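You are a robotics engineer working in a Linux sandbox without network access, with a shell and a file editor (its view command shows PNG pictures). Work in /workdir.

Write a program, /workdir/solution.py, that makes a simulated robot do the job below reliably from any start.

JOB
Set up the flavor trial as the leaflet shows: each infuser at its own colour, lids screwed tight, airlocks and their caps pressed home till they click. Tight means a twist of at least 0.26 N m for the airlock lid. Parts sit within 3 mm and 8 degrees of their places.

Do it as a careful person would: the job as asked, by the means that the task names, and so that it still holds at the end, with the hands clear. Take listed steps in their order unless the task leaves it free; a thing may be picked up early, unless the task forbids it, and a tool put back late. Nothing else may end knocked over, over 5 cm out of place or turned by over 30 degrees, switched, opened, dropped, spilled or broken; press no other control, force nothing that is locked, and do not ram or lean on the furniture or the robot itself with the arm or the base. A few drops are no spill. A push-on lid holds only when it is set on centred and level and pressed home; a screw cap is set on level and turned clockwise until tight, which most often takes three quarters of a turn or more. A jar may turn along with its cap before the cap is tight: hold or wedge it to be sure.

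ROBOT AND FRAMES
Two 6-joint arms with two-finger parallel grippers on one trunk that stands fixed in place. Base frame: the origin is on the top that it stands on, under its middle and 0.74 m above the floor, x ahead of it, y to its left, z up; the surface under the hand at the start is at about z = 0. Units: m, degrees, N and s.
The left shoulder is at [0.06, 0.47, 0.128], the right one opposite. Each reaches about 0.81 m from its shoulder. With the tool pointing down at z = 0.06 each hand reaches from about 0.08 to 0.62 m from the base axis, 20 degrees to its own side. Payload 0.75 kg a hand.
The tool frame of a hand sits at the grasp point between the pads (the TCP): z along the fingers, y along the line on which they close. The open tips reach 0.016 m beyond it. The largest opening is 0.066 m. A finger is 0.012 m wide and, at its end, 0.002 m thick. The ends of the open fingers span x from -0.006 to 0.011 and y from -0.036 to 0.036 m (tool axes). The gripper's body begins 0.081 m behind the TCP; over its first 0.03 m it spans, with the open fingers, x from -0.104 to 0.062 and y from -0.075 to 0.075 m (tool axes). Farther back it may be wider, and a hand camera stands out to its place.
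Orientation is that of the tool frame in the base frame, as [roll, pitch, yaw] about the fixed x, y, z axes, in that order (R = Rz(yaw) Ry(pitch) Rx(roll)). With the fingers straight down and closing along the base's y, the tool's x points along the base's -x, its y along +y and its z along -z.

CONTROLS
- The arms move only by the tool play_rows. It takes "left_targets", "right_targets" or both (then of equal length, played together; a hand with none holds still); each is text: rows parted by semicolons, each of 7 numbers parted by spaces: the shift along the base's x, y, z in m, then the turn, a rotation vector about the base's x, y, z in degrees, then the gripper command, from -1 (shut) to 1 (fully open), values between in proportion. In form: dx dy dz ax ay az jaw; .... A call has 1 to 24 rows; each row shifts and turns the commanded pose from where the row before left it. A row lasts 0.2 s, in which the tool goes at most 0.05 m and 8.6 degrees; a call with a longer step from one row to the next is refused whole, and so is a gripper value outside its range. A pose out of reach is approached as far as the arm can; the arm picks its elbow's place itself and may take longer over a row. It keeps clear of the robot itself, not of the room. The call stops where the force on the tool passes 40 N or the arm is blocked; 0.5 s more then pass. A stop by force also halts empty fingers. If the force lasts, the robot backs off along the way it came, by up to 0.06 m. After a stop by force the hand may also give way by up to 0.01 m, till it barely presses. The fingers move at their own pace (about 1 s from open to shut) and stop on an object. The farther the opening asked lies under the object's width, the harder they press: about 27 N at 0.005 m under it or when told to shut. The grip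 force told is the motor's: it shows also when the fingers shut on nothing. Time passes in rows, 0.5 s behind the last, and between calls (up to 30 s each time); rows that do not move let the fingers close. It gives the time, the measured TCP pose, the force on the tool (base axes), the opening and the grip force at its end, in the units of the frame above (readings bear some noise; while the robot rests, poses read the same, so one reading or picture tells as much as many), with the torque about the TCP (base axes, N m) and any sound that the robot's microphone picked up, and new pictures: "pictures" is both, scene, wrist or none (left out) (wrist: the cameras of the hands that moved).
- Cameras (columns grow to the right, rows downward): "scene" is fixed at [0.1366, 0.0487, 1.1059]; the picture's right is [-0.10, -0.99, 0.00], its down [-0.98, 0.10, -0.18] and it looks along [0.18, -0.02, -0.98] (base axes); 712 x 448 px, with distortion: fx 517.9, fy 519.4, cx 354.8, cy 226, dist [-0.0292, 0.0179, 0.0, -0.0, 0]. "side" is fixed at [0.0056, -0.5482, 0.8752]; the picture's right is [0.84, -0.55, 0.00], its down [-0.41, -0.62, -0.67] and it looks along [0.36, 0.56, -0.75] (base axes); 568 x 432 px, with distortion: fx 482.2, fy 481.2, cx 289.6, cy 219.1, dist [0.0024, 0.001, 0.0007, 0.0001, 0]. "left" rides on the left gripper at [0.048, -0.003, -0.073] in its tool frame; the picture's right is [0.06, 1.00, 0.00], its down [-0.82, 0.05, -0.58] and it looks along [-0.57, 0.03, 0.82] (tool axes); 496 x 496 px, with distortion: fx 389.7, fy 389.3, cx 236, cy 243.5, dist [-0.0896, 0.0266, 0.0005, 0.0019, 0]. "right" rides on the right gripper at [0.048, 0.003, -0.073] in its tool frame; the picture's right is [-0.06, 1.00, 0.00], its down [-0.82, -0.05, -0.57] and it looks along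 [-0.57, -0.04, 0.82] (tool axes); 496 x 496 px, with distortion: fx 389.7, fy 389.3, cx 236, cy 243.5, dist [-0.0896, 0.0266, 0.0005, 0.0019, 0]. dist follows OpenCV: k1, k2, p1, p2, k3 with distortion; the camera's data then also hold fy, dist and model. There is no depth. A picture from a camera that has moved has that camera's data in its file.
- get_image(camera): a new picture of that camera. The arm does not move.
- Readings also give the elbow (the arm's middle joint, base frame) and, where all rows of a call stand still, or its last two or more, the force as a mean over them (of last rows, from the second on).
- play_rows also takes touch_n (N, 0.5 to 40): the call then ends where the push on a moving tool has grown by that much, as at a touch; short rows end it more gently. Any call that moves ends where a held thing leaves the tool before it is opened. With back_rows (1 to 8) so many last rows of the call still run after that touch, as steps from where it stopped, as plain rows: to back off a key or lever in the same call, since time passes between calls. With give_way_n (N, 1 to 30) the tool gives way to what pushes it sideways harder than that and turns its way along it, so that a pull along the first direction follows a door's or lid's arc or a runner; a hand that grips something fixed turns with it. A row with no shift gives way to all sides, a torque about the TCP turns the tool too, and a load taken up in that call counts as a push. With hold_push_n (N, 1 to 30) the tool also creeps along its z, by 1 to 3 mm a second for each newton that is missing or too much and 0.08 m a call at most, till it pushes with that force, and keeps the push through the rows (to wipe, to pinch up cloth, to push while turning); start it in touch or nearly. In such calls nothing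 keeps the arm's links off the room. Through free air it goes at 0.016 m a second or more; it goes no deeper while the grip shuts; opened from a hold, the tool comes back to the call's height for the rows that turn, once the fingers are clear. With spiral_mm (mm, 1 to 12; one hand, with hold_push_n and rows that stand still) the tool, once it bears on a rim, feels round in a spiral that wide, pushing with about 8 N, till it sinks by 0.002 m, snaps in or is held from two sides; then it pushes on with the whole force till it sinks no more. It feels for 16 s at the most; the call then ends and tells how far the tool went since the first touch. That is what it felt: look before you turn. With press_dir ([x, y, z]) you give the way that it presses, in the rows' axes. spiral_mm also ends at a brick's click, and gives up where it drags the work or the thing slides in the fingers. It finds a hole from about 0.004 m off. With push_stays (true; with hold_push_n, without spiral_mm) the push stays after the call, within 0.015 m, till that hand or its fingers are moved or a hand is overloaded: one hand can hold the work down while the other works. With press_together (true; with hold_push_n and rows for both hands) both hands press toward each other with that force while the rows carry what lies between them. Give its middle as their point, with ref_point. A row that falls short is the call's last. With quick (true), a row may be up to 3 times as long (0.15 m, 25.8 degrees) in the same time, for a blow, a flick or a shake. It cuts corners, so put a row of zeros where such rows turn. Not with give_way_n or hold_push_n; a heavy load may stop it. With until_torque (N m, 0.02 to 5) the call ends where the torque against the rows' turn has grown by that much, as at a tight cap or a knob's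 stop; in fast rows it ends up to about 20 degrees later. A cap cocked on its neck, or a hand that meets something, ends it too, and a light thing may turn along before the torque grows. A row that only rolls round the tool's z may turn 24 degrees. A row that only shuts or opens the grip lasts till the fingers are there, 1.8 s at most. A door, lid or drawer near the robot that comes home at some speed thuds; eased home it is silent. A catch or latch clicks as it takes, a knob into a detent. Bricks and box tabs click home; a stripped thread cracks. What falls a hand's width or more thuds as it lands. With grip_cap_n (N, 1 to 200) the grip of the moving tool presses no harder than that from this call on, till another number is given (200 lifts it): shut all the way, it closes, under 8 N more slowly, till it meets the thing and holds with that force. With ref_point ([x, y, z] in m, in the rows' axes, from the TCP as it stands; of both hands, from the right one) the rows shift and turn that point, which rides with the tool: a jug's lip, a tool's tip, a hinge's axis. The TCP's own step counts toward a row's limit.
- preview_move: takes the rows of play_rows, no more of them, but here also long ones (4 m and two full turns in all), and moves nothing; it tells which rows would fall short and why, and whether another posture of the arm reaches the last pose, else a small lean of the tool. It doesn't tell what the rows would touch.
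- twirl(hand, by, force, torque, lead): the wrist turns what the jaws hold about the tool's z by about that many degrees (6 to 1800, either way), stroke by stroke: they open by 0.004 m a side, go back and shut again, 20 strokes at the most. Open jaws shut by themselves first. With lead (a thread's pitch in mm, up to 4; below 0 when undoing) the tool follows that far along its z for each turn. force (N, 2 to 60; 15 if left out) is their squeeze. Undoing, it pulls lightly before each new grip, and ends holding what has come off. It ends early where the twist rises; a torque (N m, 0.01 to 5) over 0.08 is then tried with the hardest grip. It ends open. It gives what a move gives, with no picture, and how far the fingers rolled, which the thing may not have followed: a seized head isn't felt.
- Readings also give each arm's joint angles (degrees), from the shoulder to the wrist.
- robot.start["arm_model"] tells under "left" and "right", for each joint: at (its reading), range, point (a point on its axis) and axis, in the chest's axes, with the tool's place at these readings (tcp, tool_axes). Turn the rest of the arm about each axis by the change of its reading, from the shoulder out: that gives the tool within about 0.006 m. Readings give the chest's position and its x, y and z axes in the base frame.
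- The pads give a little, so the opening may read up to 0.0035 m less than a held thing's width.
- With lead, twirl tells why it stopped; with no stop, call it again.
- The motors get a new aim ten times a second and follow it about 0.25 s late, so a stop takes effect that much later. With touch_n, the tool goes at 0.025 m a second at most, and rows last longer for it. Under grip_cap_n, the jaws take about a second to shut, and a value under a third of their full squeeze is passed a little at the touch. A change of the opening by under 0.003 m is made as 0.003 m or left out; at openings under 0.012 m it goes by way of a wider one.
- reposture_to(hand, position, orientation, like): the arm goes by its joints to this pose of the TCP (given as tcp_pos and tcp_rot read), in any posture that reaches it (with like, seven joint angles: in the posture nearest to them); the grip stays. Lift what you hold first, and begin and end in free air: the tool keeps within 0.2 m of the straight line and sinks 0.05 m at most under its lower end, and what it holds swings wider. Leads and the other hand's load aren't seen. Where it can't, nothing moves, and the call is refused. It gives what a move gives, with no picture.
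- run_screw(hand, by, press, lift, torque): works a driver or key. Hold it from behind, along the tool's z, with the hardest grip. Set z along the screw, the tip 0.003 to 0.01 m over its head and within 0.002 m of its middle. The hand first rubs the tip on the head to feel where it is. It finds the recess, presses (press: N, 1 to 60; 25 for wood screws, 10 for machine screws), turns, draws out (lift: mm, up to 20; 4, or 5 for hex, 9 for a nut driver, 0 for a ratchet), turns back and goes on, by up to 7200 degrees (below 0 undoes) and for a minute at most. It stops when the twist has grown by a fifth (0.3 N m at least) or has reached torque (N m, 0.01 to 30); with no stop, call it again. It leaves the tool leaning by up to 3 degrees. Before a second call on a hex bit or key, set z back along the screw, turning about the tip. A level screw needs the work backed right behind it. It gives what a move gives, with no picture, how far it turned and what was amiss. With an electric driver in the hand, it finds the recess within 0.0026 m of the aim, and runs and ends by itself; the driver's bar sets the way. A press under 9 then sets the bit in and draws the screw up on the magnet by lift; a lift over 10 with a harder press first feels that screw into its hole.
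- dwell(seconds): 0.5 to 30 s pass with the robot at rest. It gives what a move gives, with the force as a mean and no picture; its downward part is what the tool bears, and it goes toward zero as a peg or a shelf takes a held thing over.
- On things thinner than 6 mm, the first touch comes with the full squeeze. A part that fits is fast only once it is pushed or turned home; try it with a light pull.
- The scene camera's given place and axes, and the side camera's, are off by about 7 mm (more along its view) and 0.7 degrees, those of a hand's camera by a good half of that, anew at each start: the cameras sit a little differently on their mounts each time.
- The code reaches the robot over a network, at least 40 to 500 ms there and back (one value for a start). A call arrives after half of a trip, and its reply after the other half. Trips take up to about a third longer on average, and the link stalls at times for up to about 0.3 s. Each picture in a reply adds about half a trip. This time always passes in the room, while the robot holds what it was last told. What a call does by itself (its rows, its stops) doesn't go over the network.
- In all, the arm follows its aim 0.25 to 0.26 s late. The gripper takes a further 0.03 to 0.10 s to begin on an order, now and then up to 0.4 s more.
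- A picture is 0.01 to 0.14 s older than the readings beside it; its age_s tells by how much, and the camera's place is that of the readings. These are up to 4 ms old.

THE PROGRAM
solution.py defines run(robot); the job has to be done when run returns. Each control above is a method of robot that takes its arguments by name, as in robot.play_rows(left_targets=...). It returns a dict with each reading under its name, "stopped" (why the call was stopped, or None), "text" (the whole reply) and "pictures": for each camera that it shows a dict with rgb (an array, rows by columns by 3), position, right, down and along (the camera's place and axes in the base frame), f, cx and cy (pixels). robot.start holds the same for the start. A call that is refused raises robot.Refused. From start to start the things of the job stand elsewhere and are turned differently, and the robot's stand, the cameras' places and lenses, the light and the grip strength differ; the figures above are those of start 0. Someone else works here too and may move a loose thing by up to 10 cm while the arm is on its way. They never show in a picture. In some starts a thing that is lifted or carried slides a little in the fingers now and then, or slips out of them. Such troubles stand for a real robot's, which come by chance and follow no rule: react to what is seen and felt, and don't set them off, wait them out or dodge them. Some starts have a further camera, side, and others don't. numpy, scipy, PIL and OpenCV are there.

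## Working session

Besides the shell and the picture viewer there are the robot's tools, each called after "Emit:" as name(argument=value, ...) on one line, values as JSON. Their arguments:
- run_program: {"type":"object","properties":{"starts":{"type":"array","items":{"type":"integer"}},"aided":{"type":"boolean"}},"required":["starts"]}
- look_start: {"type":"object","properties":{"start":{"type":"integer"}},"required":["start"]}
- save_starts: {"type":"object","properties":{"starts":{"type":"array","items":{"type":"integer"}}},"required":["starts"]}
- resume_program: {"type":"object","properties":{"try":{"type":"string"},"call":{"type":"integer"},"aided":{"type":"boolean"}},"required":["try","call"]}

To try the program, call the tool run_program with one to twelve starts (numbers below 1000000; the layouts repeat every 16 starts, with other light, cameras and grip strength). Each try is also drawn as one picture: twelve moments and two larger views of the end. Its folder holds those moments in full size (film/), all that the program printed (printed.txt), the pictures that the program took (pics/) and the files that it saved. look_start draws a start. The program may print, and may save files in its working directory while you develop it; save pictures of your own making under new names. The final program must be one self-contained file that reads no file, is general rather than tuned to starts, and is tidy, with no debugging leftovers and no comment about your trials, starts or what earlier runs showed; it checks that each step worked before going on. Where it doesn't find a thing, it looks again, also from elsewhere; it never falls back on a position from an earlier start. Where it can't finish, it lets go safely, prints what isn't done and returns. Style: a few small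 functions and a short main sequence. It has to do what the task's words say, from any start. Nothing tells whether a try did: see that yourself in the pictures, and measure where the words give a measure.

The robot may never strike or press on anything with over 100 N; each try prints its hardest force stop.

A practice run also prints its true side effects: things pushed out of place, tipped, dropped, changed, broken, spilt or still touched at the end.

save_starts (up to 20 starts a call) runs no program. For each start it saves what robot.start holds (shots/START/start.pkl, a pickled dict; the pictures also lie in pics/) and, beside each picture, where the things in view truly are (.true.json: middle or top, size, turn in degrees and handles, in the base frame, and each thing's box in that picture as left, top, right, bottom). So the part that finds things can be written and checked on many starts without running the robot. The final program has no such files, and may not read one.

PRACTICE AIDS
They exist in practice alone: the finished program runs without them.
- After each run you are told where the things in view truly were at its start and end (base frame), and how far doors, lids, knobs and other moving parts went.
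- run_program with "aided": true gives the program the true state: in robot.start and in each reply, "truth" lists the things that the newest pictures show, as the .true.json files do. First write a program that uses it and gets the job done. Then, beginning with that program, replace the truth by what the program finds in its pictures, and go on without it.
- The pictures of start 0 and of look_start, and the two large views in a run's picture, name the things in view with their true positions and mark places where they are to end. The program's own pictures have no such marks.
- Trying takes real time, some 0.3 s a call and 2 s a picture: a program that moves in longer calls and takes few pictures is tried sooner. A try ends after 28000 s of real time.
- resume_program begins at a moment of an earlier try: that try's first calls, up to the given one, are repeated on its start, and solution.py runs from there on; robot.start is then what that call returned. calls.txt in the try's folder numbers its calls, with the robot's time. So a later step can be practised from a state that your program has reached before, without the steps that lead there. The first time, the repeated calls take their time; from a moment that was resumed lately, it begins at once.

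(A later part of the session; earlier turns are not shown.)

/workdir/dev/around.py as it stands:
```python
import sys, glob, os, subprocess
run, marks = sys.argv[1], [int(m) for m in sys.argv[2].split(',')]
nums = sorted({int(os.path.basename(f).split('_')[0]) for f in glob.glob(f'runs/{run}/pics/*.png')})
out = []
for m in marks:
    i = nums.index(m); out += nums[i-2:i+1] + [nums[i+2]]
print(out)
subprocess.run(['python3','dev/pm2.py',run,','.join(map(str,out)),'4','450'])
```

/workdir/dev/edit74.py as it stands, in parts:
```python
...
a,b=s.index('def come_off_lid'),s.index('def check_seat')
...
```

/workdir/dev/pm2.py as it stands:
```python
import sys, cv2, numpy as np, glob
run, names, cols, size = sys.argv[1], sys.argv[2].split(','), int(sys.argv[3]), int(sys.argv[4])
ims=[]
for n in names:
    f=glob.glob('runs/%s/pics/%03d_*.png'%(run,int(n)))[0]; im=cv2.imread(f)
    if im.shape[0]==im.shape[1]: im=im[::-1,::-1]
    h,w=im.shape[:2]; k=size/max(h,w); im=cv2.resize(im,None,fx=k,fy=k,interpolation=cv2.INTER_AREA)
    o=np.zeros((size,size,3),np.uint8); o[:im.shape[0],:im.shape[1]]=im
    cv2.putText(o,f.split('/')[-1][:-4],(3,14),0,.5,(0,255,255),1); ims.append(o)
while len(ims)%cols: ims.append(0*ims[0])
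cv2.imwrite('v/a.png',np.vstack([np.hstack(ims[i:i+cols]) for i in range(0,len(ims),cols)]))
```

View /workdir/v/b.png

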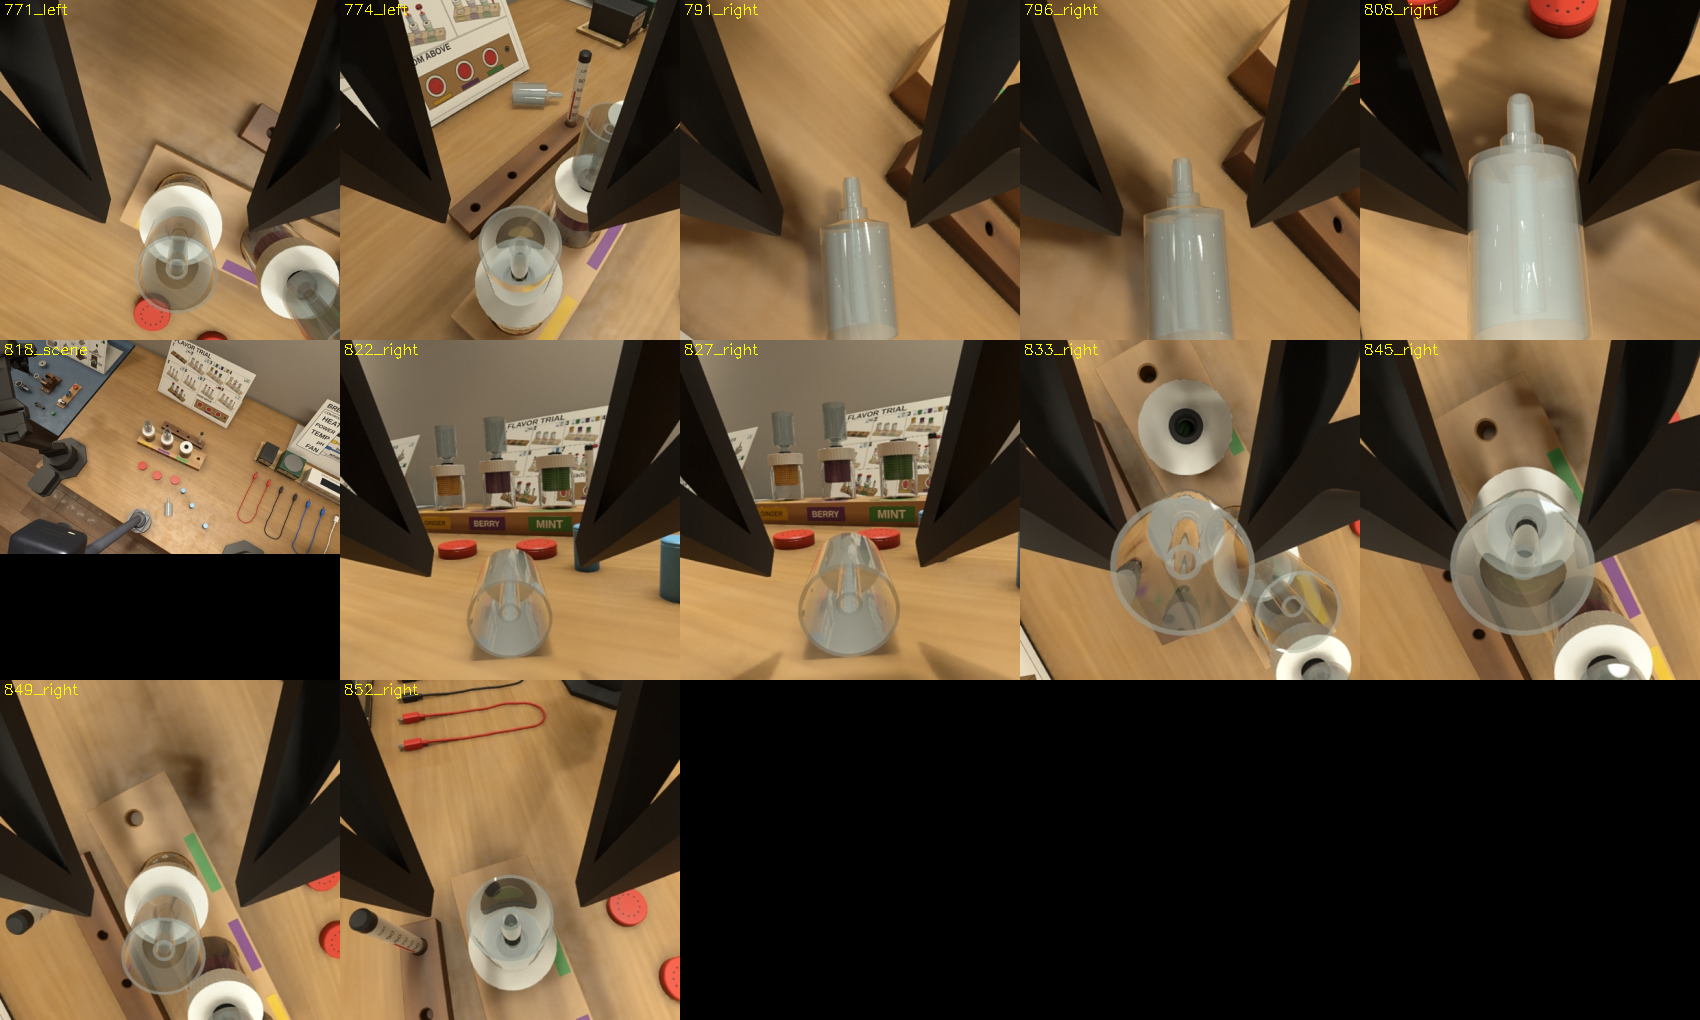

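View /workdir/v/c.png

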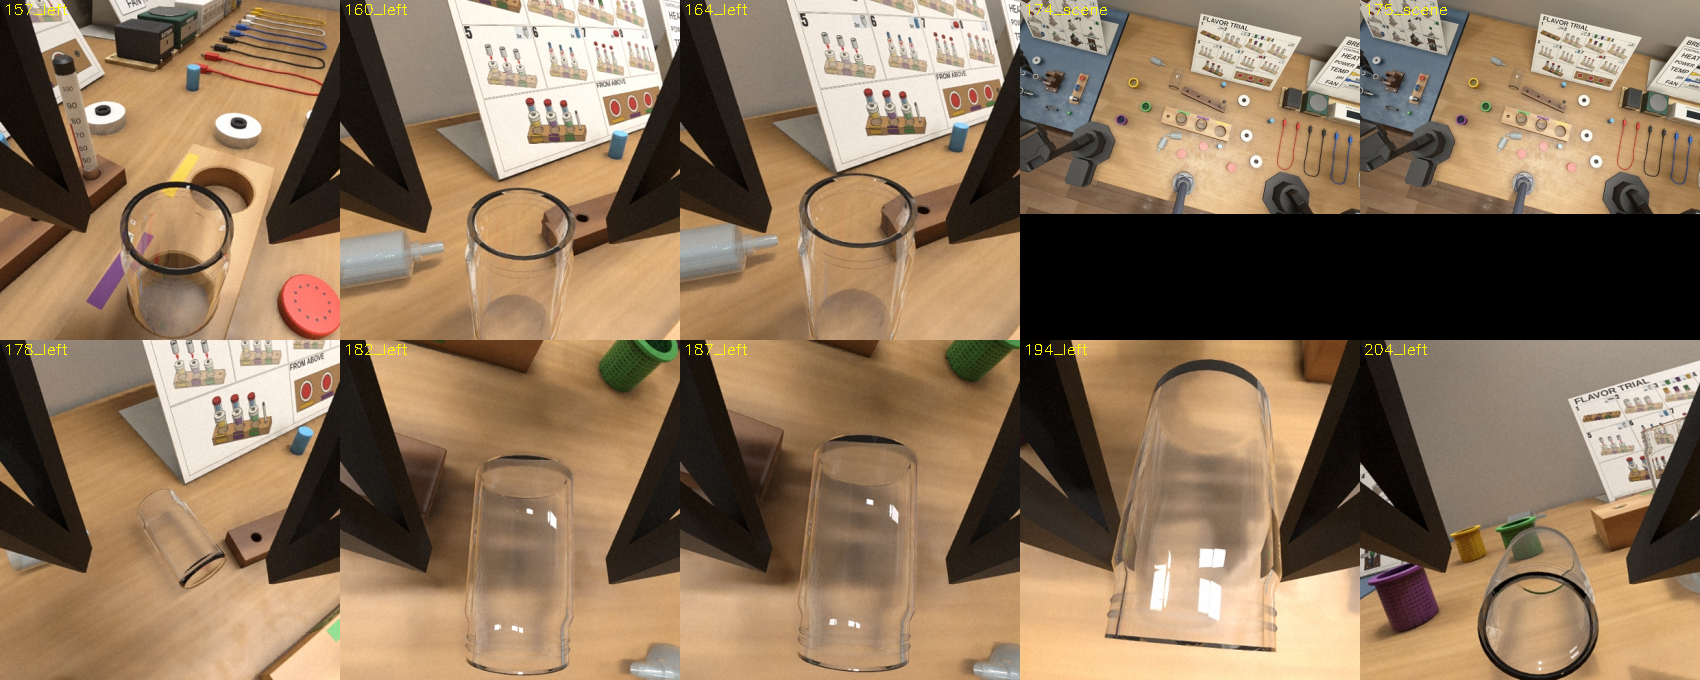

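```bash
cd /workdir && ls runs/076_start356/film | tr '\n' ' '; i=0; for a in "348 346" "349 323" "354 320" "355 693" "357 612"; do set -- $a; i=$((i+1)); timeout 100 python3 dev/around.py 076_start$1 $2 && cp v/a.png v/a$i.png; done; python3 -c "
import cv2,numpy as np
cv2.imwrite('v/b.png',cv2.resize(np.vstack([cv2.imread(f'v/a{i}.png') for i in (1,2,3,4,5)]),None,fx=.72,fy=.72,interpolation=cv2.INTER_AREA))"
cmp solution.py runs/076_start359/solution.py && echo "solution.py is the program that ran"; grep -n -E "open\(|pickle|truth|import " solution.py; grep -n "print(" solution.py; head -12 solution.py
```

```text
00_0s.png 01_49s.png 02_106s.png 03_226s.png 04_352s.png 05_537s.png 06_778s.png 07_959s.png 08_1182s.png 09_1519s.png 10_1872s.png 11_2210s.png [333, 339, 346, 350]
[314, 317, 323, 328]
[312, 315, 320, 324]
[678, 687, 693, 697]
[581, 601, 612, 631]
solution.py is the program that ran
6:import re
7:from contextlib import suppress
8:from copy import copy
9:from dataclasses import dataclass, replace
10:from itertools import permutations, product
12:import cv2
13:import numpy as np
14:from numpy.linalg import inv
15:from scipy.optimize import least_squares
16:from scipy.spatial import cKDTree
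17:from scipy.spatial.transform import Rotation
1532:            print("Trying again:", mishap)
1548:        print("The flavor trial is set up.")
1552:        print("Not done:", ", ".join(part.kind.name for part in bench.parts if not part.done))
"""Sets up the flavor trial in the leaflet's order: jars, infusers, lids, airlock bodies, bells, caps, thermometer.

Poses are 4 x 4 matrices, lengths metres, angles radians. A part's own frame has its origin in the middle of its foot
and z up its axis.
"""
import re
from contextlib import suppress
from copy import copy
from dataclasses import dataclass, replace
from itertools import permutations, product

import cv2
```

View /workdir/v/b.png

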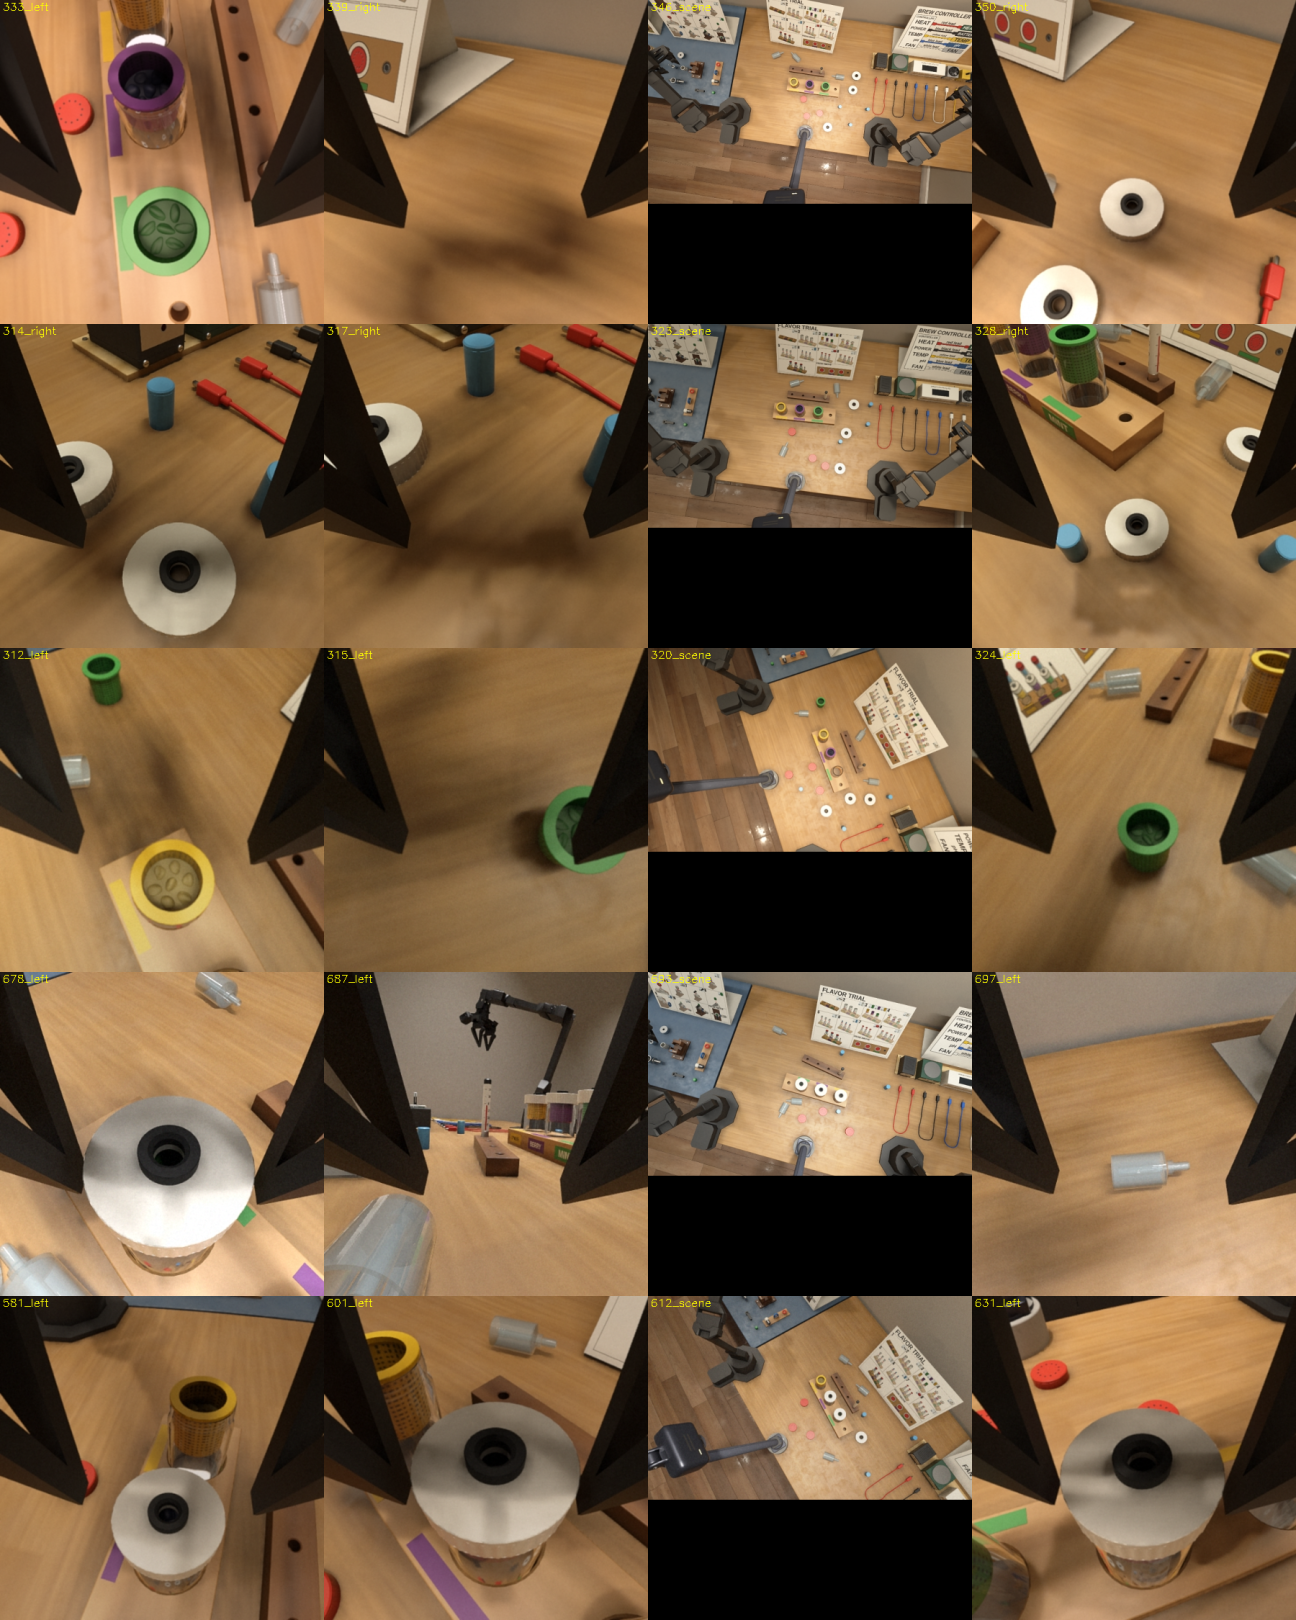

